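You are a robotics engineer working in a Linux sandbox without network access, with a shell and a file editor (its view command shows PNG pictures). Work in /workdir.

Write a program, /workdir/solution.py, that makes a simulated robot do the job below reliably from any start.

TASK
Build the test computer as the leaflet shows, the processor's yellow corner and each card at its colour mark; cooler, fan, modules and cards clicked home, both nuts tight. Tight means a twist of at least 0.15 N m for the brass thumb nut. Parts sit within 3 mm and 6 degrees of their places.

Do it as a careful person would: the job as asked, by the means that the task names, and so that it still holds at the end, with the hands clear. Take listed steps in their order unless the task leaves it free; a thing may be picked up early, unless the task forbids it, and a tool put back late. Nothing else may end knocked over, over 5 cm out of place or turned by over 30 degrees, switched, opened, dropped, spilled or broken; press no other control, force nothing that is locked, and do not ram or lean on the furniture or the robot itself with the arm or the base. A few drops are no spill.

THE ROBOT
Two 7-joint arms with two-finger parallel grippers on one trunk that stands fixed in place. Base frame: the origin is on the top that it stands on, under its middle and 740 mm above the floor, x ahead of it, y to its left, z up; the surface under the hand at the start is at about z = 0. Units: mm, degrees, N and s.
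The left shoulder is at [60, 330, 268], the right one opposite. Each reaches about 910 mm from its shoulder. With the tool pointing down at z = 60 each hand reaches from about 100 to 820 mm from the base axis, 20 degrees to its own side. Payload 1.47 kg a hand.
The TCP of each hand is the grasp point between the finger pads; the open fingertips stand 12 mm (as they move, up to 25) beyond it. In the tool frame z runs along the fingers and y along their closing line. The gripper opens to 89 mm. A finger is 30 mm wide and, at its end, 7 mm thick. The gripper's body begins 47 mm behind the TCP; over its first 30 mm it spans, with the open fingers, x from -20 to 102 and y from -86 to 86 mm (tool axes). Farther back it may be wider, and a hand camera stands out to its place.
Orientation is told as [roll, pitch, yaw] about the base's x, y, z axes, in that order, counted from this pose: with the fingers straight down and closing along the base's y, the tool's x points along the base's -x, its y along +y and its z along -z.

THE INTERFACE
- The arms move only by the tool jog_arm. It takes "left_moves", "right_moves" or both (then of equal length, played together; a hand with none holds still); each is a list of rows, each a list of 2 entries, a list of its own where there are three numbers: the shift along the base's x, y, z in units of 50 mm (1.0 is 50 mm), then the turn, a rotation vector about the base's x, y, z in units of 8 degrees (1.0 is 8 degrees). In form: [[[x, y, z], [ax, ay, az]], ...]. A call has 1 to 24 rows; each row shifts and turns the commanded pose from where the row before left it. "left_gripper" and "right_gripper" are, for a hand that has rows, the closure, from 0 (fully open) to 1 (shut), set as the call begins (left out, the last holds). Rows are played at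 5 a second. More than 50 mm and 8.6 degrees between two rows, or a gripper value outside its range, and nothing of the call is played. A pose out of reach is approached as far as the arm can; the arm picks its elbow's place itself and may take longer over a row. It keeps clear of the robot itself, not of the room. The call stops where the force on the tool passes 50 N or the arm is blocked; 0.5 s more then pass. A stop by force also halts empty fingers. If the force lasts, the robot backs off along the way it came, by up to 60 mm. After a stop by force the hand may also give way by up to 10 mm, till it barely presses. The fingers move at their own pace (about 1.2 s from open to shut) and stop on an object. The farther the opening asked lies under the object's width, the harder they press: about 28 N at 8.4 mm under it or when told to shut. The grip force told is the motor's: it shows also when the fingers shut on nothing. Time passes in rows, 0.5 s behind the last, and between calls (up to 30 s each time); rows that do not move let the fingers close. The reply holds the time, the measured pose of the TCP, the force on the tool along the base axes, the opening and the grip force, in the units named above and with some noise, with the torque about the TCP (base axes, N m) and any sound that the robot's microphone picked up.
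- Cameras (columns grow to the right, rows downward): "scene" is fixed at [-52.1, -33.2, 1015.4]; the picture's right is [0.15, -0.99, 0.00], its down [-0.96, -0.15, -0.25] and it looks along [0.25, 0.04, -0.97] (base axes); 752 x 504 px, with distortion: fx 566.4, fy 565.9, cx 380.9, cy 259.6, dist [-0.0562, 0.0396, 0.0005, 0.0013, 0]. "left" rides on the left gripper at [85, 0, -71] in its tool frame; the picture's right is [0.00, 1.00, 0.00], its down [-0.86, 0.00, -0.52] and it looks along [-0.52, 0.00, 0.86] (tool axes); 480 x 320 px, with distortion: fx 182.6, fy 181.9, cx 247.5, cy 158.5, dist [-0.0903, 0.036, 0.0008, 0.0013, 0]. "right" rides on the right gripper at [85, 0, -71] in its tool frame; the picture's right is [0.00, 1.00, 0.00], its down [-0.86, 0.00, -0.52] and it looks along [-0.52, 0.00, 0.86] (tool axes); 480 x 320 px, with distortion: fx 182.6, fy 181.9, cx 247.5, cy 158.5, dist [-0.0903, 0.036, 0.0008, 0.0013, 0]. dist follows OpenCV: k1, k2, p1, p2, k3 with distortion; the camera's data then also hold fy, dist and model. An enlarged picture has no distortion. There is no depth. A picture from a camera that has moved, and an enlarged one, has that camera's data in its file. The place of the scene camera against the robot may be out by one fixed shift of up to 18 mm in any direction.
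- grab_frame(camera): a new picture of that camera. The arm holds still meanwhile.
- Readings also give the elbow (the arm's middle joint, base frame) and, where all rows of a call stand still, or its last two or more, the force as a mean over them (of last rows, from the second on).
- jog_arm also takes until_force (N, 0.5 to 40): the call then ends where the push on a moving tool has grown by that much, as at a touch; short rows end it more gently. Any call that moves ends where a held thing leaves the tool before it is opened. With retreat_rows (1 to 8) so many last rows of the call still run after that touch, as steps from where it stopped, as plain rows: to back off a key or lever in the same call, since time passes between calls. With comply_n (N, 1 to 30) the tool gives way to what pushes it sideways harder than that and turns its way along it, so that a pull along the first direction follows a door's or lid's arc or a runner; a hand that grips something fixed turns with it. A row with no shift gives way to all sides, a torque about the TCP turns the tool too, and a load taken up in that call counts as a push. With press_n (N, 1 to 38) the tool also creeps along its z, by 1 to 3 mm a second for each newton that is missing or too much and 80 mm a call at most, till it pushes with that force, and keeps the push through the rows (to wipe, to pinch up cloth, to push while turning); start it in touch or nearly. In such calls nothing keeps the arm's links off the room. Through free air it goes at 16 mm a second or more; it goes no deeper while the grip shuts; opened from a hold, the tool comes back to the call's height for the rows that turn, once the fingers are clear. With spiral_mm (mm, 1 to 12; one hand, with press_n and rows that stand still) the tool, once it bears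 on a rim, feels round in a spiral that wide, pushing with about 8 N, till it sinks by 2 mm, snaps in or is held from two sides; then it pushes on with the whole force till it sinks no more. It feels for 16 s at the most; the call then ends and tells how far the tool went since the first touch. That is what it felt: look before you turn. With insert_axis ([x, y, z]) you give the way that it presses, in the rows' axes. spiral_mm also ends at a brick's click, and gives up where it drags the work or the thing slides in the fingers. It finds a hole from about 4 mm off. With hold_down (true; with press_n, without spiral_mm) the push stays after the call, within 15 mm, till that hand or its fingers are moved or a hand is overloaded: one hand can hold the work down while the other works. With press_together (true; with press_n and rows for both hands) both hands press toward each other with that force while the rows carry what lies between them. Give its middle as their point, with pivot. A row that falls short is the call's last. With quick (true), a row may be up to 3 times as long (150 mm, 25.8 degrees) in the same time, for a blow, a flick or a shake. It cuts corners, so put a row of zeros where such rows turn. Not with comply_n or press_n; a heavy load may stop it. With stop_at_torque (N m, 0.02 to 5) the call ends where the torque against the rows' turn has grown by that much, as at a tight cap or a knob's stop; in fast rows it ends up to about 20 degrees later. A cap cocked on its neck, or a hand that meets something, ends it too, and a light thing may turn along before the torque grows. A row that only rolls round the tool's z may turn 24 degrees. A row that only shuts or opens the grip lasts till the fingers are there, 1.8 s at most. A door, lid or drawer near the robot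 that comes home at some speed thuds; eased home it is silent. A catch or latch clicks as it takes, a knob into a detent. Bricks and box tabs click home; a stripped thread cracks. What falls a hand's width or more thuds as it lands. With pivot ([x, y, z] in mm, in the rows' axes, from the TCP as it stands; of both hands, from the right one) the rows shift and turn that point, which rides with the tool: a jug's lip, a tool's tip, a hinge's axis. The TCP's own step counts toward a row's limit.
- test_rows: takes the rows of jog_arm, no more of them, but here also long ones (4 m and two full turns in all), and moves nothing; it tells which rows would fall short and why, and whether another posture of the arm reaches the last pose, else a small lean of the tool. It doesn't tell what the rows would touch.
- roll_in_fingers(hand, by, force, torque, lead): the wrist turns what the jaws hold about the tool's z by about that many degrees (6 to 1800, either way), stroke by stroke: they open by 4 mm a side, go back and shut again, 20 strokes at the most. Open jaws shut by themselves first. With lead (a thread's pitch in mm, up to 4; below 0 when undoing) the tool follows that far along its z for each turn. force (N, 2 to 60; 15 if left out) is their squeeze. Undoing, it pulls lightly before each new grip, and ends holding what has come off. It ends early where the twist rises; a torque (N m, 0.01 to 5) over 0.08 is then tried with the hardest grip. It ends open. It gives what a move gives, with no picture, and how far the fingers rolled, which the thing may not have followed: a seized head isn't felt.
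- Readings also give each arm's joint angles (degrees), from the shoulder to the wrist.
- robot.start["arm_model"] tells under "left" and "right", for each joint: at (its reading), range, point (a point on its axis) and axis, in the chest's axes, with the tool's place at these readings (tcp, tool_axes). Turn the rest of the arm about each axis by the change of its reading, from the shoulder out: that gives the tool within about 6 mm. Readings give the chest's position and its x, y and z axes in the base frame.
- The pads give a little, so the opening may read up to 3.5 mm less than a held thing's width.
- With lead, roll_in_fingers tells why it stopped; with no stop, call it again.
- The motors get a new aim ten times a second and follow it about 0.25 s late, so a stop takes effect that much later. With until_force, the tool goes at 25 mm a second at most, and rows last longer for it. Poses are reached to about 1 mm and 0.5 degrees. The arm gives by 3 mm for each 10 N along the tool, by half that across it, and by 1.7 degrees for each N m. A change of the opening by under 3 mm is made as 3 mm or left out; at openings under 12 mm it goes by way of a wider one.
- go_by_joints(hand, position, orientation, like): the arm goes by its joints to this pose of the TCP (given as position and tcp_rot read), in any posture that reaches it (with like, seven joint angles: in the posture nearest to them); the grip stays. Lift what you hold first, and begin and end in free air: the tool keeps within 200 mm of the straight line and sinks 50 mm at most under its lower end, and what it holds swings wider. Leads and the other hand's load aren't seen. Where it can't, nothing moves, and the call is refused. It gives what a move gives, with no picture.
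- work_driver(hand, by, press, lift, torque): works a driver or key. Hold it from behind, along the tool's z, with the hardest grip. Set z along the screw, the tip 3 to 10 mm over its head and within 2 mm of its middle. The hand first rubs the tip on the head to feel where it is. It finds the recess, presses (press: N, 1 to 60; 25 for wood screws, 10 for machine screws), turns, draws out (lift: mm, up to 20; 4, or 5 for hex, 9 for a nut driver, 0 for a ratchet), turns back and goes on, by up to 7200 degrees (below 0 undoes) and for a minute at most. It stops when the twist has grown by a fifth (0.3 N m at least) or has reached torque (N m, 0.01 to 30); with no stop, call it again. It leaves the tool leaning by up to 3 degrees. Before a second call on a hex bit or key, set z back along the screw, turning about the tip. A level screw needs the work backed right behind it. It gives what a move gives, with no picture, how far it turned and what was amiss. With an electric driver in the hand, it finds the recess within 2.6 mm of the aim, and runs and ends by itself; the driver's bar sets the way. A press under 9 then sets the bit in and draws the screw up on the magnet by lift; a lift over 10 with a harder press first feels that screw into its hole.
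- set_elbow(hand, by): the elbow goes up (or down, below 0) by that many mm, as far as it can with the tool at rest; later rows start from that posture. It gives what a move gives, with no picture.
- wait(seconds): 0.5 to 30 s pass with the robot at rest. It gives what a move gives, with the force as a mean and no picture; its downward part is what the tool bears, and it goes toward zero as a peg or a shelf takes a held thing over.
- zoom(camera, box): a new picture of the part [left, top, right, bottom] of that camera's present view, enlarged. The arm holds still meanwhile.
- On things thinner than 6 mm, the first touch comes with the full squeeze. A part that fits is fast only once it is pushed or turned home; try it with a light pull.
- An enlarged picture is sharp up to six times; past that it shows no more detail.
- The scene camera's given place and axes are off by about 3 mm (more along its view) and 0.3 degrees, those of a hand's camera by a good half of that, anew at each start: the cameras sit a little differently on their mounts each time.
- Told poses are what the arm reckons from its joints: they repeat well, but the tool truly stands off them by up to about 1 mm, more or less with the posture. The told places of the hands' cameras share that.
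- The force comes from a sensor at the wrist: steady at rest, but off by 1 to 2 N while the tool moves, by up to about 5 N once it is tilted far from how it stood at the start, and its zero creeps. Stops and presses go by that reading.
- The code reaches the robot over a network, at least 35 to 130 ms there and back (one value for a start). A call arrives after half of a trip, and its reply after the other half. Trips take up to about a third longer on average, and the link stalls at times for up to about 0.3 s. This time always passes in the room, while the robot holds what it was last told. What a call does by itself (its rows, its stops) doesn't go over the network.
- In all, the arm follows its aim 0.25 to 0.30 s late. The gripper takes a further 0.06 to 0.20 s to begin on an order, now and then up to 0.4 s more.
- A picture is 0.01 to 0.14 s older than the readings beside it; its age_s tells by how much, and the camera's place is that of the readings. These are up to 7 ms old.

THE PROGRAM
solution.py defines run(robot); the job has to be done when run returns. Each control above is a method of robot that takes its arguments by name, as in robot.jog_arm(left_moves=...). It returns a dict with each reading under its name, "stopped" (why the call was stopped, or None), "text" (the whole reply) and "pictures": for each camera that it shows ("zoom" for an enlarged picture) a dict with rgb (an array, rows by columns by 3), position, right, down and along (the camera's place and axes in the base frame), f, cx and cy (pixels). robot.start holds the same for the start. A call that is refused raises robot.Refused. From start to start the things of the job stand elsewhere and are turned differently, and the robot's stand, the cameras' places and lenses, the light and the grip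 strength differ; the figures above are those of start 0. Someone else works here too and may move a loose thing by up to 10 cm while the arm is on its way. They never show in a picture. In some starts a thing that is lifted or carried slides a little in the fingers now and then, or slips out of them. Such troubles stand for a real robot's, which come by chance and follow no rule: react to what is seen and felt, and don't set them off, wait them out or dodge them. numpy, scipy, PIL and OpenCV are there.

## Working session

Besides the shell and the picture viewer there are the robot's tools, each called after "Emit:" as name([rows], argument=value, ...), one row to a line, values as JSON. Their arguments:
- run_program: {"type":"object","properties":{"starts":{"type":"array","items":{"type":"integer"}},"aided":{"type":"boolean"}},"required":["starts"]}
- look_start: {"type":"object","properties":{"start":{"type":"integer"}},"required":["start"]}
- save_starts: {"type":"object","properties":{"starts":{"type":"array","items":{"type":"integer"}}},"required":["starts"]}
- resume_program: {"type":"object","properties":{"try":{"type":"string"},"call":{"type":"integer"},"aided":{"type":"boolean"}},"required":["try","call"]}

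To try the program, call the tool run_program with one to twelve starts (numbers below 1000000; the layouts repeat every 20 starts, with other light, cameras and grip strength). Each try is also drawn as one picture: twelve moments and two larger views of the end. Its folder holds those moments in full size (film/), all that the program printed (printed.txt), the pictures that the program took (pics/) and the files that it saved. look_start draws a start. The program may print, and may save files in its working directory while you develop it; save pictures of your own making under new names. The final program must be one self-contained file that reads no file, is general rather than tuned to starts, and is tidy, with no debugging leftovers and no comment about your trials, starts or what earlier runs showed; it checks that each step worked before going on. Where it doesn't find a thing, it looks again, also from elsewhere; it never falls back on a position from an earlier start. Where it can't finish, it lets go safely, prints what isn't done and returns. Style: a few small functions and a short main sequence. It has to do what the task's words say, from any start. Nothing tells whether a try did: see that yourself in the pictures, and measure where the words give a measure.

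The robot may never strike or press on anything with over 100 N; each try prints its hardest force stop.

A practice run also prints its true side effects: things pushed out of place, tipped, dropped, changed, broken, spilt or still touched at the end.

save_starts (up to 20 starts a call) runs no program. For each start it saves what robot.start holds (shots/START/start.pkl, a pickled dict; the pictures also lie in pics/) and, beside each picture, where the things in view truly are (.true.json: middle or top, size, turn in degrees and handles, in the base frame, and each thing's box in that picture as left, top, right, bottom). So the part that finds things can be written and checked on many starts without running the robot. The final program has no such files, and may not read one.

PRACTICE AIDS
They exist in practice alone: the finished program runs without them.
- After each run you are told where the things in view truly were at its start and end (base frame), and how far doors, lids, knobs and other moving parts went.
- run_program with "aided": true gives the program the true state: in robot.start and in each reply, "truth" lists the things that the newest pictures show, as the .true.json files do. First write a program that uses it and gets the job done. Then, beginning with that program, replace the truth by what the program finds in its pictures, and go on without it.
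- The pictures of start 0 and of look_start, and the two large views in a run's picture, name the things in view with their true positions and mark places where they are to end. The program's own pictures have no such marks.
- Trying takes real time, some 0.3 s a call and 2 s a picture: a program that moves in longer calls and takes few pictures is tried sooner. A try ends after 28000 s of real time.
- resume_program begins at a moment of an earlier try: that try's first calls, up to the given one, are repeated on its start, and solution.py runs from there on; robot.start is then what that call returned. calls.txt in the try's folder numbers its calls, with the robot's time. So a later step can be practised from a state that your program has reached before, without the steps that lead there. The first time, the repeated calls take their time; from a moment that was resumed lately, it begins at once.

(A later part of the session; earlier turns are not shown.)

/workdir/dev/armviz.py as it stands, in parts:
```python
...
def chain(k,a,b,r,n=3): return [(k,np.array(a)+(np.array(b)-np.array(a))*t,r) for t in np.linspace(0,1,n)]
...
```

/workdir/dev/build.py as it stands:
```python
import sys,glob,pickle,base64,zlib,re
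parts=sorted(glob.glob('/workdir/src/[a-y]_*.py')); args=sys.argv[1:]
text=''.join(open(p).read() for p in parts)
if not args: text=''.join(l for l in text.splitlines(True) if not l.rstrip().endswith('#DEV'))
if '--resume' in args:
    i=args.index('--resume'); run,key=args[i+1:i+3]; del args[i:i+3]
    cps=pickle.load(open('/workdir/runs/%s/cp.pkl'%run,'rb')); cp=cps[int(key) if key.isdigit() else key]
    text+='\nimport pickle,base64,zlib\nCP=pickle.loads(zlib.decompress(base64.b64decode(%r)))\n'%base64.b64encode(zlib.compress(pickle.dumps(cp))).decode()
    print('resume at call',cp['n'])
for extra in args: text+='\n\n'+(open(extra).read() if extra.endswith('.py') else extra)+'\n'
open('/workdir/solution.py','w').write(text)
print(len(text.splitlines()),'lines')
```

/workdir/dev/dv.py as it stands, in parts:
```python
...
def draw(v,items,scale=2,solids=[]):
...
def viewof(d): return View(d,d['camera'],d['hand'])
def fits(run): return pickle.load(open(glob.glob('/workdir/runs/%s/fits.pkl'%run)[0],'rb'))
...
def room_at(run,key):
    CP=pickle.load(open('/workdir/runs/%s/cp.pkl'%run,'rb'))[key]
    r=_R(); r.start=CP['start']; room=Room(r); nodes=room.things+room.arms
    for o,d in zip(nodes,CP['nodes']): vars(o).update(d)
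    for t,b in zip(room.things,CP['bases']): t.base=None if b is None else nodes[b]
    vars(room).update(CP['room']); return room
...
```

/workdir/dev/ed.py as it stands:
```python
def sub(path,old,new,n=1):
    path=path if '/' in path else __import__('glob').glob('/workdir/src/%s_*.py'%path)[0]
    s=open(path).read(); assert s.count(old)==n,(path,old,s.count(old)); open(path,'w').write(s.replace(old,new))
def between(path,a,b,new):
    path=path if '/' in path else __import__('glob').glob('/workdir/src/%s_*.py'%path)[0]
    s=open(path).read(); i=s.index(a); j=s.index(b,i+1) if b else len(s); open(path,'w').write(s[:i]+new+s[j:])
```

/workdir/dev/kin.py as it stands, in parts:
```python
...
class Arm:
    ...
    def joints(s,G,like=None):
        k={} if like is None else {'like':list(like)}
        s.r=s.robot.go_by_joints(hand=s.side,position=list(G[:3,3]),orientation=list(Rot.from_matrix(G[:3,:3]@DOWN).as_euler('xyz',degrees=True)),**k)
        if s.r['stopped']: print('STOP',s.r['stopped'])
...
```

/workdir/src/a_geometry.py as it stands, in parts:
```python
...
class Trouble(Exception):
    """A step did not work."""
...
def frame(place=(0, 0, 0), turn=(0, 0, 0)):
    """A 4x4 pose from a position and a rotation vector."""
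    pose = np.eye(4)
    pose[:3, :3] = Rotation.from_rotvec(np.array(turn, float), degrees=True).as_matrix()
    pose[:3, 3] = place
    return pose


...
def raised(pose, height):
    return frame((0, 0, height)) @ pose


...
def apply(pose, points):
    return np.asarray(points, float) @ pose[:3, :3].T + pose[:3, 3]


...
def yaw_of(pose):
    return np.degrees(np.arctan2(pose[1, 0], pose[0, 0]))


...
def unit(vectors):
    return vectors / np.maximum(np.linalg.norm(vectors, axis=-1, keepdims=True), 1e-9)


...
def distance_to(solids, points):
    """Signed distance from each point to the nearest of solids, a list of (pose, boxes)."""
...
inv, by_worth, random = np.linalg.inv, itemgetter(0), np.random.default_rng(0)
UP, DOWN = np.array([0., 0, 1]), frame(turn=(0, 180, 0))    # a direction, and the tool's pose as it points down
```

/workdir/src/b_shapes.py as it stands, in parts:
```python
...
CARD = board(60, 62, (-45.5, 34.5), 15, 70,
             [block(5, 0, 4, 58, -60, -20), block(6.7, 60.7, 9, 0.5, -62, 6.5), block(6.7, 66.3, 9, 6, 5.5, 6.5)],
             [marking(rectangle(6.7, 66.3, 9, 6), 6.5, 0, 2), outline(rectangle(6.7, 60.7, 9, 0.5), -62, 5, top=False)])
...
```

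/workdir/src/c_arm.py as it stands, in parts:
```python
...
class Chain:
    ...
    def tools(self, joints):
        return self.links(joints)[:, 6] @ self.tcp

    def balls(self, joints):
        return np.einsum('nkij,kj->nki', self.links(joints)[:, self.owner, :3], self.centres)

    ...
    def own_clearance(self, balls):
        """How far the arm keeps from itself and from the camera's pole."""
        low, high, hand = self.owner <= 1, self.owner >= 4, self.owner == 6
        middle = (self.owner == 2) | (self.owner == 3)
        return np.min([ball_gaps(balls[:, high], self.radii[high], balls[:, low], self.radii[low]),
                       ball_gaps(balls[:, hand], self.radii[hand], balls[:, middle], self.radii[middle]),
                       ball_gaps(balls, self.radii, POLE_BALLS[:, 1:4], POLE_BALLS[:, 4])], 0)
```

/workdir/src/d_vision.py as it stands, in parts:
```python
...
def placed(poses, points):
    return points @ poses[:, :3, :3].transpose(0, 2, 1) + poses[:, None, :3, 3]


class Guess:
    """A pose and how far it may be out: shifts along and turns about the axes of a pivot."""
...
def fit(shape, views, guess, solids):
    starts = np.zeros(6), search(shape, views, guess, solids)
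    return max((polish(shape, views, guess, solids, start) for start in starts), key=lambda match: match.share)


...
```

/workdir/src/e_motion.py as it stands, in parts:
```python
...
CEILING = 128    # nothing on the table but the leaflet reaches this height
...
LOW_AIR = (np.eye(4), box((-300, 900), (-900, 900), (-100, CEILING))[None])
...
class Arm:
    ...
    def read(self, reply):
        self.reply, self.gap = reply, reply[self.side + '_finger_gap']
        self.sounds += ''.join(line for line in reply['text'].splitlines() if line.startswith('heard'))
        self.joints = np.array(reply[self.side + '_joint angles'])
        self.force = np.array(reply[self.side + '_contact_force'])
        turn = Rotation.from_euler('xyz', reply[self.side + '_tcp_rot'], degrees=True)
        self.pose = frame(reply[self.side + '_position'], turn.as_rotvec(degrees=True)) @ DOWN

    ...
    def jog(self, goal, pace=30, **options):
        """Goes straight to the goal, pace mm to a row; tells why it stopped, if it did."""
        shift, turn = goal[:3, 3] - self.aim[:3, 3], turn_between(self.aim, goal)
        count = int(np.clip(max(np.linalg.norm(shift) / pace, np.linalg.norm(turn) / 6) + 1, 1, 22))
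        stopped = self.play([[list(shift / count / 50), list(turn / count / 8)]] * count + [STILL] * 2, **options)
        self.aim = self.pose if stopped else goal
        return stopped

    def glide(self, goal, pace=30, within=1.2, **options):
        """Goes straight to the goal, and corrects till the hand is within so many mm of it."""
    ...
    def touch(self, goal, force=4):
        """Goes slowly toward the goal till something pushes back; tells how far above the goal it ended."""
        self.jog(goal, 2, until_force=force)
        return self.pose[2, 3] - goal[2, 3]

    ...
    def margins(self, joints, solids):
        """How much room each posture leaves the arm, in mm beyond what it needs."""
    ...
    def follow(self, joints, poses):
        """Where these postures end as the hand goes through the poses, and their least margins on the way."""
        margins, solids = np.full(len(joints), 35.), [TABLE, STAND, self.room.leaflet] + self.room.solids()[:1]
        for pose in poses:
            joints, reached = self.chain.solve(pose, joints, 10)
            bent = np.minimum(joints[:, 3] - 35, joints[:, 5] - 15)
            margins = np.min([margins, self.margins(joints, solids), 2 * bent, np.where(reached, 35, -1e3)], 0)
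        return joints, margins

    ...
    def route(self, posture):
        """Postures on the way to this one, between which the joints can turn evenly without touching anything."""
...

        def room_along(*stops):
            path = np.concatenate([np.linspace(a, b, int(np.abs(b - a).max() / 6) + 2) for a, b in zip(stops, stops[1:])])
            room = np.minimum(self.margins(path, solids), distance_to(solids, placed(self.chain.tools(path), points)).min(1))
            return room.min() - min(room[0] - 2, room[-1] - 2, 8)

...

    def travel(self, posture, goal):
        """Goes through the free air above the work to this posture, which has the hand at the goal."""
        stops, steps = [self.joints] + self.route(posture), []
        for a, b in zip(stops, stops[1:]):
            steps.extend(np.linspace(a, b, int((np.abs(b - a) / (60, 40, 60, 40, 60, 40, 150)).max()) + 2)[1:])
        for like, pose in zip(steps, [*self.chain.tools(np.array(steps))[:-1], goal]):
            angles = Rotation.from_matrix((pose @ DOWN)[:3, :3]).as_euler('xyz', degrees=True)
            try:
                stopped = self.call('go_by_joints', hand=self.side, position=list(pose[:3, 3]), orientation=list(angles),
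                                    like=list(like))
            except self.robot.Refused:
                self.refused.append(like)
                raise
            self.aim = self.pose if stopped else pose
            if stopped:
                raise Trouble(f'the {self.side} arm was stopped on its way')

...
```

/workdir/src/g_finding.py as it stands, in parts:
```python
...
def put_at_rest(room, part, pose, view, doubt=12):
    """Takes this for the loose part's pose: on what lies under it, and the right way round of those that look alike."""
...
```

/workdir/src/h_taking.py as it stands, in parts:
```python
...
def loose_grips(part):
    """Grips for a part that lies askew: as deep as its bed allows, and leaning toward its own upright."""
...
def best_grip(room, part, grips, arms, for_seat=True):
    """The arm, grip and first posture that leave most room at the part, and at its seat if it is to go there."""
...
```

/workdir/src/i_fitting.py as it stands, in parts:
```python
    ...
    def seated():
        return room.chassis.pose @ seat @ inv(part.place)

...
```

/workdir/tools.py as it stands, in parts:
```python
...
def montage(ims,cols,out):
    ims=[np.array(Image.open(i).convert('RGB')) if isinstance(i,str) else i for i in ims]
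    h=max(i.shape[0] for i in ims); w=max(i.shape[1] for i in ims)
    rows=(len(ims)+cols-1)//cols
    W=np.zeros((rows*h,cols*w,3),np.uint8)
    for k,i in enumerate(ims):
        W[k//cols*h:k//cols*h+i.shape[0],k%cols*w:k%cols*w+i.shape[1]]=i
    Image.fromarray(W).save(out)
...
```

View /workdir/v/a.png

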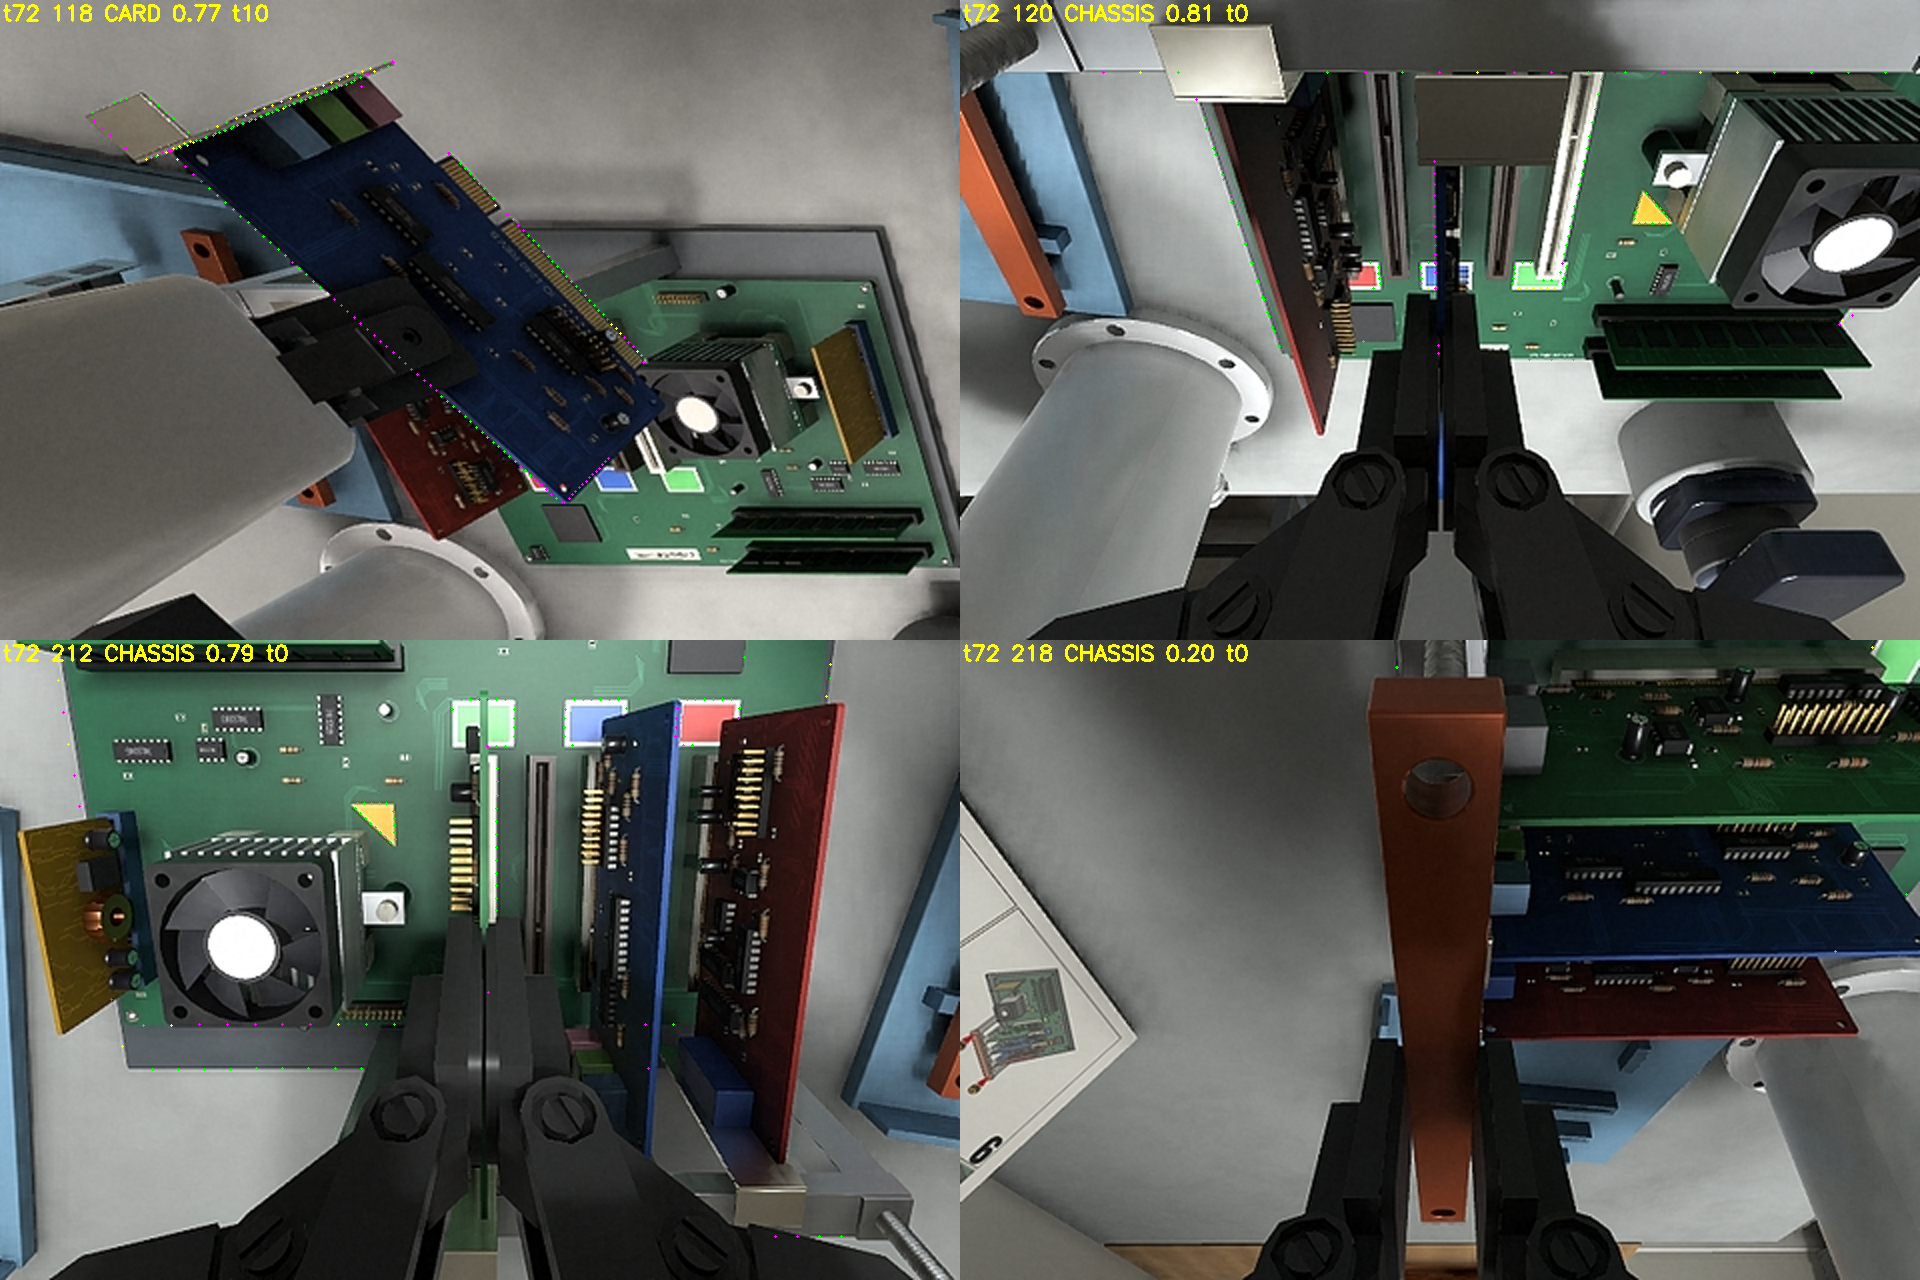

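```bash
cd /workdir && cat > dev/p1.py <<'E'
import re,glob,sys
for d in sorted(sum((glob.glob('runs/%s_*'%a) for a in sys.argv[1:]),[])):
    L=open(d+'/printed.txt').read().split('\n'); part=''
    for i,l in enumerate(L):
        if l.startswith('=='): part=l.split()[1:3]
        if l.strip().startswith('* touch') and part[1] in('regulator','memory','card'):
            g=lambda l:[eval(x) for x in re.findall(r'[prF](\[[^\]]*\])',l)]
            p0,r0,F0=g(L[i-1]); s=''
            for m in L[i+1:i+12]:
                if 'press' in m: s+=m[9:]; break
                if '#' in m:
                    p,r,F=g(m); s+=' %.1f/%.0f'%(p0[2]-p[2],F[2]-F0[2]+1.5)
            print(d[5:8],d[-2:],part[1][:3],L[i-1].split()[3],'yaw%4.0f'%r0[2],l[10:],s)
E
python3 dev/p1.py 043 046
```

```text
043 40 reg l yaw  89 5.23  0.5/6 1.9/11 4.5/11 5.0/17 5.0/2 True [-1.63 -0.27 -0.53]
043 40 mem r yaw  -1 4.71  0.7/5 1.5/9 2.9/14 4.3/16 5.5/21 5.4/4 True [-0.24 -0.31  0.66]
043 40 mem r yaw  -1 5.07  1.3/5 1.7/10 2.9/15 4.8/16 4.8/2 True [-0.3   0.12 -0.49]
043 40 car l yaw -91 10.13  1.7/2 1.7/1 2.5/4 3.9/8 6.2/10 7.1/13 7.1/2 True [ 1.08 -1.48 -2.91]
043 40 car l yaw -91 5.31  0.9/5 2.6/10 4.5/11 6.1/12 6.0/1 True [-0.14 -0.33  0.68]
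043 40 car l yaw -91 5.0  1.1/5 2.3/9 4.9/8 6.4/12 6.4/1 True [-0.28 -0.07  1.37]
043 41 reg r yaw  92 6.29  1.5/4 3.5/7 4.7/9 6.6/11 6.6/4 True [-1.16  0.92  0.31]
043 41 mem r yaw   2 5.35  0.9/6 2.0/10 4.6/11 4.6/3 True [-1.12  0.2  -0.55]
043 44 reg r yaw -81 5.07  0.7/7 2.1/12 4.1/11 4.7/16 5.0/1 True [-2.35  1.56 -0.6 ]
043 44 mem r yaw-171 5.22  0.4/8 1.8/10 2.6/12 5.0/13 5.2/3 True [-0.22  0.48  0.07]
043 44 mem r yaw-171 5.43  1.0/6 2.1/9 2.6/15 5.3/13 5.4/5 True [-0.76  0.65  0.25]
043 44 car l yaw -81 5.33  1.0/4 2.7/8 5.0/10 6.2/11 6.2/1 True [-0.77 -0.72  0.94]
043 44 car l yaw -81 5.33  0.8/5 2.6/9 4.5/11 6.1/12 6.1/2 True [-0.46 -0.75  0.77]
043 44 car l yaw -81 5.16  1.4/4 2.4/9 5.1/7 6.2/12 6.2/1 True [-0.65 -0.26  1.04]
043 45 reg r yaw   2 5.1  1.0/4 2.6/9 5.1/8 5.1/4 True [-0.77 -0.48  0.01]
043 45 mem r yaw  92 5.03  0.8/3 3.0/8 5.0/11 5.0/2 True [-0.73  0.25 -0.16]
043 45 mem l yaw  92 6.78  4.8/14 4.8/1 4.8/1 True [-0.48  2.01 -1.98]
043 45 car l yaw   2 4.97  1.1/4 2.3/8 4.9/10 6.3/11 6.2/1 True [-0.73 -0.16  1.23]
043 45 car l yaw   2 4.9  0.9/5 2.1/8 5.1/8 6.3/12 6.3/2 True [-1.51 -0.14  1.4 ]
043 45 car l yaw   2 5.14  0.6/4 2.3/8 4.4/10 6.2/12 6.2/2 True [-1.82  0.86  1.06]
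043 46 reg r yaw   1 5.76  0.6/5 2.3/10 4.4/11 4.4/2 True [-0.01 -0.08 -1.36]
043 46 mem l yaw -88 8.36  9.6/9 8.2/-1 8.0/-2 True [ 1.18 -0.93 -0.35]
043 46 mem r yaw  91 3.52  2.1/3 3.6/9 5.1/14 5.2/4 True [-0.05  0.82  1.91]
043 46 car l yaw   1 5.32  1.1/4 2.4/10 5.4/9 5.5/2 True [-0.94  1.36  0.01]
043 46 car l yaw   1 5.46  0.4/5 2.0/9 4.5/12 6.2/14 6.2/3 True [-1.03  0.58  0.72]
043 46 car l yaw   1 5.92  0.7/5 2.0/8 4.3/11 6.5/13 6.5/5 True [-1.56  1.26  0.57]
043 48 reg r yaw   2 5.4  0.9/5 2.9/8 5.6/9 5.6/3 True [-0.47 -0.45  0.13]
043 48 mem r yaw -88 5.43  0.9/9 2.4/11 4.4/12 4.5/1 True [-1.81  0.37 -0.31]
043 49 reg r yaw   1 6.31  1.1/5 2.9/10 4.8/10 6.2/15 6.2/5 True [-0.34 -0.37 -0.11]
043 49 mem r yaw -89 8.16  6.0/4 6.1/-1 6.7/7 7.9/8 7.9/2 True [-1.37  0.43  0.5 ]
043 49 mem l yaw -89 6.05  1.2/6 2.2/10 3.9/11 3.9/2 True [ 0.03  0.47 -2.15]
043 49 car l yaw-179 6.14  0.2/5 0.8/9 1.3/13 3.5/14 6.2/13 6.3/2 True [ 0.84 -2.04  0.16]
043 49 car l yaw-179 6.01  0.7/6 1.3/8 2.6/11 4.6/13 7.1/15 7.1/4 True [ 1.2  -1.38  1.08]
043 49 car l yaw-179 5.73  0.5/6 1.5/9 3.0/10 5.6/12 5.6/4 True [ 0.48 -1.1  -0.13]
046 70 reg r yaw-103 5.34  0.7/7 1.7/10 3.5/12 5.2/14 5.3/1 True [-0.36  0.09 -0.04]
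046 70 mem r yaw 167 7.14  -0.1/8 0.5/11 0.9/17 4.0/14 4.0/2 True [-0.76  0.76 -3.06]
046 70 mem l yaw 167 4.52  -0.1/8 1.7/12 3.9/13 5.5/18 5.4/2 True [0.04 0.07 0.88]
046 70 car l yaw-103 5.05  0.4/5 2.0/8 3.1/10 4.9/13 6.4/15 6.4/4 True [ 0.92 -0.16  1.36]
046 70 car l yaw-103 8.94  0.5/6 1.1/10 2.1/13 3.1/17 3.3/22 3.5/26 3.5/4 False [-0.27 -1.   -5.43]
046 70 car l yaw-103 5.91  1.5/4 2.7/7 4.3/9 6.5/12 6.5/4 True [ 1.34 -1.02  0.48]
046 70 car l yaw-103 5.29  1.1/4 2.4/8 4.6/9 6.2/12 6.2/4 True [ 1.06 -1.06  0.91]
046 71 reg r yaw  -5 5.56  0.6/4 2.3/10 4.1/10 5.3/15 5.2/2 True [-0.47 -0.23 -0.36]
046 71 mem r yaw -95 6.05  0.6/8 2.2/10 4.3/10 4.4/2 True [-1.42  0.22 -1.42]
046 71 mem l yaw  85 6.78  0.3/8 1.4/9 2.7/13 5.1/13 5.1/5 True [ 0.39  0.58 -1.68]
046 71 car l yaw 175 5.62  0.5/8 2.0/9 4.0/12 6.0/14 6.1/5 True [-1.34  0.84  0.47]
046 71 car l yaw 175 5.86  0.0/7 1.8/7 3.0/11 5.5/12 5.5/0 True [-1.14 -0.36 -0.35]
046 71 car l yaw  -5 4.88  0.8/5 2.0/9 4.0/10 6.1/11 6.0/3 True [-0.59  1.05  1.12]
046 72 reg r yaw  -0 6.1  1.3/5 2.8/9 5.1/11 5.2/5 True [-0.57 -0.29 -0.9 ]
046 72 mem r yaw -90 7.05  2.7/5 3.1/8 4.5/12 6.9/13 6.9/2 True [-1.3   0.14 -0.15]
046 72 mem r yaw -90 5.29  0.5/9 2.0/10 3.8/13 5.3/16 5.3/5 True [-0.84  0.04  0.32]
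046 72 car l yaw 180 4.47  0.4/8 2.3/11 5.0/10 5.8/16 5.9/0 True [-0.73 -0.17  1.58]
046 72 car l yaw-180 6.46  0.2/11 0.1/19 0.2/24 0.2/5 False [-3.38 -0.03 -5.77]
046 72 car l yaw 180 6.22  -0.1/9 0.0/18 0.9/21 1.9/26 1.9/4 False [-6.65  0.08 -3.68]
046 72 car l yaw 180 6.51  -0.1/10 -0.2/18 0.0/24 0.0/2 False [-4.95 -0.91 -6.45]
046 72 car l yaw 180 6.72  0.3/10 0.2/17 0.5/23 0.5/4 False [-4.89  0.16 -6.22]
046 72 car l yaw 180 6.66  0.5/10 0.4/16 0.4/22 0.6/27 0.6/2 False [-2.32  0.9  -6.1 ]
046 72 car l yaw-180 9.73  0.1/9 0.3/16 0.8/22 0.9/2 False [-4.15 -1.01 -8.98]
046 72 car l yaw-180 6.76  -0.2/10 -0.2/16 -0.1/24 -0.1/2 False [-3.6  -0.5  -7.08]
046 72 car l yaw 180 7.15  0.3/10 0.6/17 0.8/21 1.0/28 0.9/5 False [-5.02  0.98 -6.62]
046 72 car l yaw-180 7.11  2.0/5 3.3/8 5.9/10 7.5/12 8.3/16 8.4/4 True [-1.5  -2.59  1.17]
046 72 car l yaw  -0 5.4  1.3/5 2.9/10 5.5/10 5.6/3 True [-0.64 -0.45 -0.  ]
046 73 reg r yaw-116 8.14  -1.0/10 0.2/11 2.0/12 2.0/4 True [-1.57 -0.45 -6.13]
046 73 mem l yaw -26 5.28  1.3/5 2.4/8 4.7/10 4.7/4 True [-1.05 -0.16 -0.58]
046 73 mem l yaw -26 4.45  0.9/3 2.1/8 4.4/11 4.4/2 True [-1.06 -0.32 -0.04]
046 73 car l yaw  64 9.49  1.3/6 2.8/10 5.3/9 7.7/11 7.8/1 True [-1.86  2.23 -1.35]
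046 73 car l yaw  64 7.11  2.1/6 3.6/9 6.1/10 7.8/12 7.8/4 True [-3.53  0.4   0.68]
046 73 car l yaw  64 7.25  2.4/5 3.1/8 5.2/10 7.6/11 7.6/4 True [-3.14  1.29  0.43]
```

```bash
cd /workdir && export PYTHONPATH=$PYTHONPATH:dev && cat > dev/x9.py <<'E'
def click_in(arm,part,seated):
    for y in (0,-.8,-1.6,.8,1.6):
        row=[]
        for x in (-3,-1.5,0,1.5,3):
            T=frame(seated[:3,:3]@(0,y,0)+x*unit(seated[:3,0]*(1,1,0)))@seated
            arm.glide(raised(T,11),4,within=.4)
            h=arm.touch(raised(T,-4),5)-4; row.append((round(h,1),*(inv(seated)@arm.pose)[:2,3].round(1)))
            arm.jog(raised(arm.aim,6),3)
        print('MAP y',y,[tuple(map(float,r)) for r in row])
    raise SystemError
E
python3 dev/build.py --resume 046_start72 7 dev/log.py dev/x7.py dev/x9.py
cat > dev/r4.py <<'E'
from dv import *
note=print
room=room_at('046_start70','s526'); F=fits('046_start70')
part=room.parts[10]; put_at_rest(room,part,F[128]['pose'],viewof(F[128]['views'][0]),4)
arm,grip,posture=best_grip(room,part,loose_grips(part),room.arms,False)
print(arm.side,posture,arm.joints, arm.margins(posture[None],[LOW_AIR,room.leaflet]))
path=np.linspace(arm.joints,posture,15); ch=arm.chain
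print(arm.margins(path,[LOW_AIR,room.leaflet]),ch.own_clearance(ch.balls(path)),ch.tools(path)[:,2,3])
for k in range(5):
    t=time.time()
    try: print(np.array(arm.route(posture)).round(),time.time()-t)
    except Trouble: print('fail',time.time()-t)
E
python3 dev/r4.py
```

```text
resume at call 359
1947 lines
right [135.38 -48.36 -36.69 158.18 -41.8   94.62 -23.51] [ 14.4 -27.3 -10.8  95.7  -5.3 110.9   2.6] [5.88]
[ 11.08  -6.13 -21.99 -35.82 -46.92 -54.66 -58.49 -61.73 -62.19 -58.44 -50.23 -37.41 -20.01  -8.67   5.88] [164.45 167.47 169.65 171.3  172.93 174.54 176.12 177.69 168.65 152.23 137.   123.22 111.2   77.94  51.46] [500.84 479.32 457.23 434.65 411.62 388.2  364.48 340.53 316.42 292.24 268.07 244.01 220.14 196.57 173.4 ]
fail 0.12792634963989258
fail 0.11857104301452637
fail 0.1050574779510498
fail 0.1267838478088379
fail 0.13376283645629883
```

Emit:
resume_program(try="046_start72", call=359, aided=true)

```text
start 72: the program ran to its end; ended at 881 s after 193 calls; force stops 0; side effects: pc sound is still touched; picture: runs/047_start72/film.png
truly, at the start (base frame, mm): test computer chassis middle [196.0, 111.0, 59.0], turned -90.0 degrees; processor middle [283.0, -116.0, 22.0], turned -99.0 degrees; clamp bar middle [223.0, 328.0, 23.0], turned -10.0 degrees; processor cooler middle [351.0, -142.0, 35.0], turned -99.0 degrees; cooler fan middle [352.0, -14.0, 6.0], turned -85.0 degrees; regulator module middle [330.0, -250.0, 33.0], turned -99.0 degrees; memory module middle [224.0, -132.0, 28.0], turned -99.0 degrees; memory module middle [192.0, -127.0, 28.0], turned -99.0 degrees; video card middle [248.0, 463.0, 52.0], turned -100.0 degrees; sound card middle [240.0, 419.0, 52.0], turned -100.0 degrees; modem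 card middle [232.0, 374.0, 52.0], turned -100.0 degrees; brass thumb nut middle [185.0, -234.0, 18.0], turned 81.0 degrees; brass thumb nut middle [227.0, -253.0, 18.0], turned -20.0 degrees; computer leaflet middle [563.0, 121.0, 133.0], turned -90.0 degrees; chip holder middle [283.0, -177.0, 14.0], turned -99.0 degrees; card holder middle [239.0, 397.0, 14.0], turned -100.0 degrees
truly, at the end (base frame, mm): test computer chassis middle [196.0, 111.0, 59.0], turned -90.0 degrees; processor middle [221.0, 55.0, 26.0], turned -90.0 degrees; clamp bar middle [223.0, 329.0, 23.0], turned -10.0 degrees; processor cooler middle [221.0, 55.0, 42.0], turned -90.0 degrees; cooler fan middle [221.0, 55.0, 65.0], turned 90.0 degrees; regulator module middle [221.0, -7.0, 39.0], turned -90.0 degrees; memory module middle [134.0, 41.0, 32.0], turned -90.0 degrees; memory module middle [110.0, 41.0, 32.0], turned -90.0 degrees; video card middle [222.0, 200.0, 59.0], turned -90.0 degrees; sound card middle [225.0, 160.0, 75.0], turned -90.0 degrees; modem card middle [232.0, 374.0, 52.0], turned -100.0 degrees; brass thumb nut middle [185.0, -231.0, 18.0], turned 82.0 degrees; brass thumb nut middle [228.0, -250.0, 18.0], turned -19.0 degrees; card holder middle [239.0, 397.0, 14.0], turned -100.0 degrees; computer leaflet middle [563.0, 121.0, 133.0], turned -90.0 degrees; chip holder middle [283.0, -173.0, 14.0], turned -99.0 degrees
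^^^^^^^^^^^^^^^^^^^^^^^^^^^^^^^^^^^^^^^^
  File "solution.py", line 1930, in <genexpr>
    all(persist(room,[p for p in todo if p.name==name]) for name in KINDS)
        ~~~~~~~^^^^^^^^^^^^^^^^^^^^^^^^^^^^^^^^^^^^^^^^
  File "solution.py", line 1803, in persist
    install(room, parts[0])
    ~~~~~~~^^^^^^^^^^^^^^^^
  File "solution.py", line 1908, in install
    _install(room,part)
    ~~~~~~~~^^^^^^^^^^^
  File "solution.py", line 1781, in install
    arm = put(room, part)
  File "solution.py", line 1697, in put
    if insert(arm, part, room.chassis.pose @ seat @ inv(part.place)):
       ~~~~~~^^^^^^^^^^^^^^^^^^^^^^^^^^^^^^^^^^^^^^^^^^^^^^^^^^^^^^^
  File "solution.py", line 1946, in click_in
    raise SystemError
SystemError
RESULT ['crash'] real 240 cpu 4 go_ 8/9 zoo 8/3 jog 177/224                                                                                                                                                                                                                                                                                                                                                                                                                                                                                                                                                                                                                                                                                                                                                                                                                                                                                                                                                                                                                                                                                                                                                                                                                                                                                                                                                                                                                                                                                                                                                                                                                                                                   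                                                                                                  .
```

```bash
cd /workdir && grep -E "MAP|fit#|\* " runs/047_start72/printed.txt
```

```text
  * pick left tilt 3.75 tool tilt 10.0 mid [ 9.18  6.7  41.25]
  fit#0 CARD 0.83 [-0.03  0.65  0.   -0.01  0.19 -0.18]
  fit#1 CARD 0.80 [ 0.1   0.11 -0.02 -0.02  0.19  0.02]
  fit#2 FINGER_BACKS 0.83 [-1.37 -0.   -0.53  0.   -0.    0.  ]
  fit#3 CARD 0.77 [ 0.73  0.    1.7   0.5  -0.38  0.  ]
  * tilt 0.49
  * seat 35.0 0.0
  fit#4 CHASSIS 0.72 [-0.54  0.09  0.29  0.01  0.01 -0.  ]
  fit#5 CHASSIS 0.87 [ 0.06 -0.04 -0.03 -0.    0.    0.01]
MAP y 0 [(6.8, -4.1, 0.7), (4.4, -1.9, 0.5), (6.4, -1.0, 0.6), (6.5, 0.1, -0.7), (10.6, 0.4, 0.1)]
MAP y -0.8 [(6.4, -3.7, -0.6), (6.4, -2.5, 0.0), (6.3, -1.2, -0.9), (6.5, 0.4, -0.7), (9.9, 0.6, -1.0)]
MAP y -1.6 [(6.4, -3.9, -1.2), (6.2, -2.3, -1.5), (6.5, -0.7, -1.4), (6.4, 0.4, -1.3), (8.3, 1.1, -1.6)]
MAP y 0.8 [(6.3, -4.0, 0.6), (4.9, -1.9, 1.4), (4.6, -0.0, 1.1), (5.4, 0.9, 1.1), (9.5, 0.8, 0.8)]
MAP y 1.6 [(6.4, -3.7, 2.4), (4.9, -1.4, 1.5), (4.0, -0.2, 2.0), (4.9, 0.7, 2.2), (9.6, 0.9, 2.3)]
```

```bash
cd /workdir && export PYTHONPATH=$PYTHONPATH:dev && cat > dev/p2.py <<'E'
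from dv import *
ims=[]
for d in sorted(glob.glob('runs/046_*')+glob.glob('runs/043_start4[069]')):
    F=fits(d[5:]); last=None
    for k,f in enumerate(F):
        if f['name']=='CARD' and k and F[k-1]['name']=='FINGER_BACKS': last=f
        if f['name']=='CHASSIS' and len(f['views'])==1 and f['doubt'][0]<.5:
            v=viewof(f['views'][0]); H=v.hand[0][0]
            c=[s for s in f['solids'] if len(s[1])==len(CARD.boxes) and s[1][0,4]==60 and np.linalg.norm(s[0][:3,3]-H[:3,3])<25]
            if not c: continue
            P=c[0][0]; m=fit(CARD,[v],Guess(P,H@frame((0,0,17)),(1,1,.3,.01,.01,.01)),[])
            m2=fit(CARD,[v],Guess(P,H@frame((0,0,17)),(1,1,.3,1,.01,.01)),[])
            foot=lambda Q:apply(inv(H)@Q,(0,0,-70))[1]
            print(d[5:],k,'yaw %4.0f'%yaw_of(H@DOWN),'bracket',np.sign((inv(H)@P)[0,1]),'foot y %.2f'%foot(P),'| own %.2f y %.2f | %.2f foot %.2f'%(m.share,foot(m.pose)-foot(P),m2.share,foot(m2.pose)))
            if d.endswith('72') and len(ims)<2 and k in(120,212): ims.append(draw(v,[(CARD,P)],3))
montage(ims,1,'v/a.png')
E
python3 dev/p2.py
```

```text
043_start40 107 yaw  -91 bracket -1.0 foot y 0.06 | own 0.73 y 0.07 | 0.71 foot 0.04
043_start40 115 yaw  -91 bracket -1.0 foot y 0.01 | own 0.58 y -0.12 | 0.78 foot -1.03
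043_start40 123 yaw  -91 bracket -1.0 foot y 0.02 | own 0.66 y -0.05 | 0.65 foot -0.05
043_start46 114 yaw    1 bracket -1.0 foot y 0.00 | own 0.70 y -0.22 | 0.65 foot -0.25
043_start46 120 yaw    1 bracket -1.0 foot y 0.02 | own 0.75 y -0.14 | 0.69 foot -0.22
043_start46 126 yaw    1 bracket -1.0 foot y 0.02 | own 0.70 y -0.17 | 0.71 foot -0.31
043_start49 92 yaw -179 bracket -1.0 foot y 0.02 | own 0.74 y -0.17 | 0.71 foot -0.24
043_start49 98 yaw -179 bracket -1.0 foot y 0.02 | own 0.65 y -0.20 | 0.67 foot -0.15
043_start49 104 yaw -179 bracket -1.0 foot y 0.02 | own 0.68 y -0.14 | 0.67 foot -0.17
046_start70 89 yaw -103 bracket -1.0 foot y 0.01 | own 0.82 y -0.05 | 0.83 foot -0.38
046_start70 97 yaw -103 bracket -1.0 foot y 0.04 | own 0.78 y -0.19 | 0.79 foot -0.07
046_start70 103 yaw -103 bracket -1.0 foot y 0.04 | own 0.73 y -0.11 | 0.74 foot -0.12
046_start70 111 yaw -103 bracket -1.0 foot y 0.01 | own 0.75 y -0.17 | 0.77 foot -0.48
046_start71 84 yaw  175 bracket 1.0 foot y 0.03 | own 0.65 y -0.12 | 0.66 foot -0.07
046_start71 92 yaw  175 bracket 1.0 foot y 0.03 | own 0.64 y -0.08 | 0.66 foot -0.13
046_start71 98 yaw   -5 bracket -1.0 foot y 0.03 | own 0.67 y -0.11 | 0.62 foot -0.20
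046_start72 114 yaw -180 bracket 1.0 foot y 0.00 | own 0.70 y -0.23 | 0.70 foot -0.27
046_start72 120 yaw -180 bracket 1.0 foot y 0.01 | own 0.63 y -0.17 | 0.64 foot -0.41
046_start72 124 yaw -180 bracket 1.0 foot y 0.01 | own 0.56 y -0.10 | 0.56 foot -0.75
046_start72 138 yaw -180 bracket 1.0 foot y 0.07 | own 0.71 y -0.39 | 0.70 foot 0.19
046_start72 144 yaw  180 bracket 1.0 foot y 0.09 | own 0.80 y -0.17 | 0.81 foot 0.28
046_start72 158 yaw  180 bracket 1.0 foot y 0.09 | own 0.80 y -0.27 | 0.82 foot 0.23
046_start72 164 yaw  180 bracket 1.0 foot y 0.09 | own 0.75 y -0.21 | 0.75 foot 0.16
046_start72 178 yaw -180 bracket 1.0 foot y 0.08 | own 0.72 y -0.17 | 0.72 foot 0.27
046_start72 184 yaw -180 bracket 1.0 foot y 0.09 | own 0.76 y -0.18 | 0.76 foot 0.21
046_start72 198 yaw  180 bracket 1.0 foot y 0.09 | own 0.70 y -0.23 | 0.70 foot -0.11
046_start72 204 yaw -180 bracket 1.0 foot y 0.07 | own 0.74 y -0.25 | 0.75 foot -0.51
046_start72 212 yaw   -0 bracket -1.0 foot y -0.00 | own 0.84 y -0.13 | 0.85 foot -0.17
046_start73 85 yaw   64 bracket -1.0 foot y 0.04 | own 0.74 y -0.12 | 0.77 foot 0.30
046_start73 93 yaw   64 bracket -1.0 foot y 0.01 | own 0.73 y -0.06 | 0.74 foot -0.66
046_start73 101 yaw   64 bracket -1.0 foot y 0.06 | own 0.79 y -0.15 | 0.81 foot 0.31
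```

```bash
cd /workdir && export PYTHONPATH=$PYTHONPATH:dev
python3 - <<'E'
from ed import *
between('e','        def room_along(*stops):','    def travel(self', '''        def is_free(start, end):
            path = np.linspace(start, end, int(np.abs(end - start).max() / 6) + 2)
            room = np.minimum(self.margins(path, solids), distance_to(solids, placed(self.chain.tools(path), points)).min(1))
            return room.min() >= min(room[0] - 2, room[-1] - 2, 8)

        def extended(ways, stop):
            nearest = sorted(ways, key=lambda way: 40 * len(way) + np.abs(way[-1] - stop).max())[:3]
            return next((way + [stop] for way in nearest if is_free(way[-1], stop)), None)

        if is_free(self.joints, posture):
            return [posture]
        trees = [[self.joints]], [[posture]]
        for spread in np.linspace(5, 50, 1000):
            stop = self.joints + (posture - self.joints) * random.uniform(0.2, 0.8) + random.normal(size=7) * spread * 0.6
            stop[[1, 3]] -= spread * random.uniform(0, 0.6)
            if self.margins(stop[None], solids)[0] > 8 and stop[5] > 15 and apply(self.chain.tools(stop[None])[0], points)[:, 2].min() > CEILING + 8:
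                out, back = ways = [extended(tree, stop) for tree in trees]
                if out and back:
                    return out[1:] + back[-2::-1]
                for tree, way in zip(trees, ways):
                    tree.extend([way] if way else [])
        raise Trouble(f'the {self.side} arm has no free way')

''')
sub('e','''            bent = np.minimum(joints[:, 3] - 35, joints[:, 5] - 15)
            margins = np.min([margins, self.margins(joints, solids), 2 * bent, np.where(reached, 35, -1e3)], 0)''',
'''            bent = 2 * (joints[:, [3, 5]] - (35, 15)).min(1)
            forward = ((160, 130) - np.abs(joints[:, [0, 2]])).min(1) / 2
            margins = np.min([margins, self.margins(joints, solids), bent, forward, np.where(reached, 35, -1e3)], 0)''')
E
cat > dev/r4.py <<'E'
from dv import *
note=print
room=room_at('046_start70','s526')
for side,posture in (0,[135.38,-48.36,-36.69,158.18,-41.8,94.62,-23.51]),(0,[131,37,-96,130,-3,72,116]),(0,[-4,-52,31,162,43,93,32]),(1,[149,36,-124,145,34,62,145]),(1,[-51,-52,33,151,12,92,136]),(1,[77,31,0,81,0,68,121]):
  arm=room.arms[side]
  for k in range(3):
    t=time.time()
    try: r=np.array(arm.route(np.array(posture,float))).round().astype(int); print(r.tolist(),arm.chain.tools(r)[:,:3,3].round().tolist(),'%.1f'%(time.time()-t))
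    except Trouble: print('fail',time.time()-t)
E
python3 dev/r4.py
```

```text
[[27, -27, -4, 114, 7, 89, 15], [87, 0, -26, 131, -51, 91, -44], [135, -48, -37, 158, -42, 95, -24]] [[366.0, -170.0, 410.0], [381.0, -149.0, 230.0], [147.0, -142.0, 174.0]] 0.3
[[37, -13, 2, 81, -18, 121, -16], [52, -20, -7, 108, -10, 104, -7], [108, -22, -32, 148, -40, 102, -32], [135, -48, -37, 158, -42, 95, -24]] [[345.0, -197.0, 522.0], [315.0, -143.0, 395.0], [247.0, -203.0, 207.0], [147.0, -142.0, 174.0]] 0.1
[[57, -15, 1, 110, -15, 119, 1], [133, -37, -32, 135, -47, 97, -27], [135, -48, -37, 158, -42, 95, -24]] [[247.0, -154.0, 374.0], [190.0, -37.0, 302.0], [147.0, -142.0, 174.0]] 0.1
[[41, 7, -36, 95, 5, 107, 36], [56, -9, -43, 103, -5, 95, 42], [131, 37, -96, 130, -3, 72, 116]] [[441.0, -270.0, 312.0], [450.0, -269.0, 345.0], [390.0, -192.0, 197.0]] 0.5
[[34, -8, -26, 100, -2, 100, 33], [75, 1, -54, 107, 0, 94, 58], [131, 37, -96, 130, -3, 72, 116]] [[439.0, -291.0, 368.0], [420.0, -192.0, 273.0], [390.0, -192.0, 197.0]] 0.1
[[32, -4, -28, 89, 1, 95, 29], [79, 10, -59, 112, -6, 86, 72], [131, 37, -96, 130, -3, 72, 116]] [[503.0, -299.0, 421.0], [439.0, -225.0, 216.0], [390.0, -192.0, 197.0]] 0.3
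[[-4, -52, 31, 162, 43, 93, 32]] [[158.0, -150.0, 174.0]] 0.0
[[-4, -52, 31, 162, 43, 93, 32]] [[158.0, -150.0, 174.0]] 0.0
[[-4, -52, 31, 162, 43, 93, 32]] [[158.0, -150.0, 174.0]] 0.0
[[91, -12, -63, 109, 2, 95, 67], [127, 15, -105, 129, 22, 69, 115], [149, 36, -124, 145, 34, 62, 145]] [[383.0, 152.0, 303.0], [394.0, 142.0, 169.0], [361.0, 160.0, 170.0]] 0.0
[[94, -6, -65, 112, 4, 97, 71], [109, 5, -84, 113, 11, 84, 98], [149, 36, -124, 145, 34, 62, 145]] [[354.0, 146.0, 270.0], [405.0, 122.0, 237.0], [361.0, 160.0, 170.0]] 0.1
[[94, -5, -69, 115, 7, 92, 73], [128, 18, -101, 127, 23, 75, 114], [149, 36, -124, 145, 34, 62, 145]] [[366.0, 151.0, 247.0], [362.0, 114.0, 173.0], [361.0, 160.0, 170.0]] 0.1
[[-51, -52, 33, 151, 12, 92, 136]] [[235.0, 385.0, 226.0]] 0.0
[[-51, -52, 33, 151, 12, 92, 136]] [[235.0, 385.0, 226.0]] 0.0
[[-51, -52, 33, 151, 12, 92, 136]] [[235.0, 385.0, 226.0]] 0.0
[[77, 31, 0, 81, 0, 68, 121]] [[199.0, -273.0, 189.0]] 0.0
[[77, 31, 0, 81, 0, 68, 121]] [[199.0, -273.0, 189.0]] 0.0
[[77, 31, 0, 81, 0, 68, 121]] [[199.0, -273.0, 189.0]] 0.0
```

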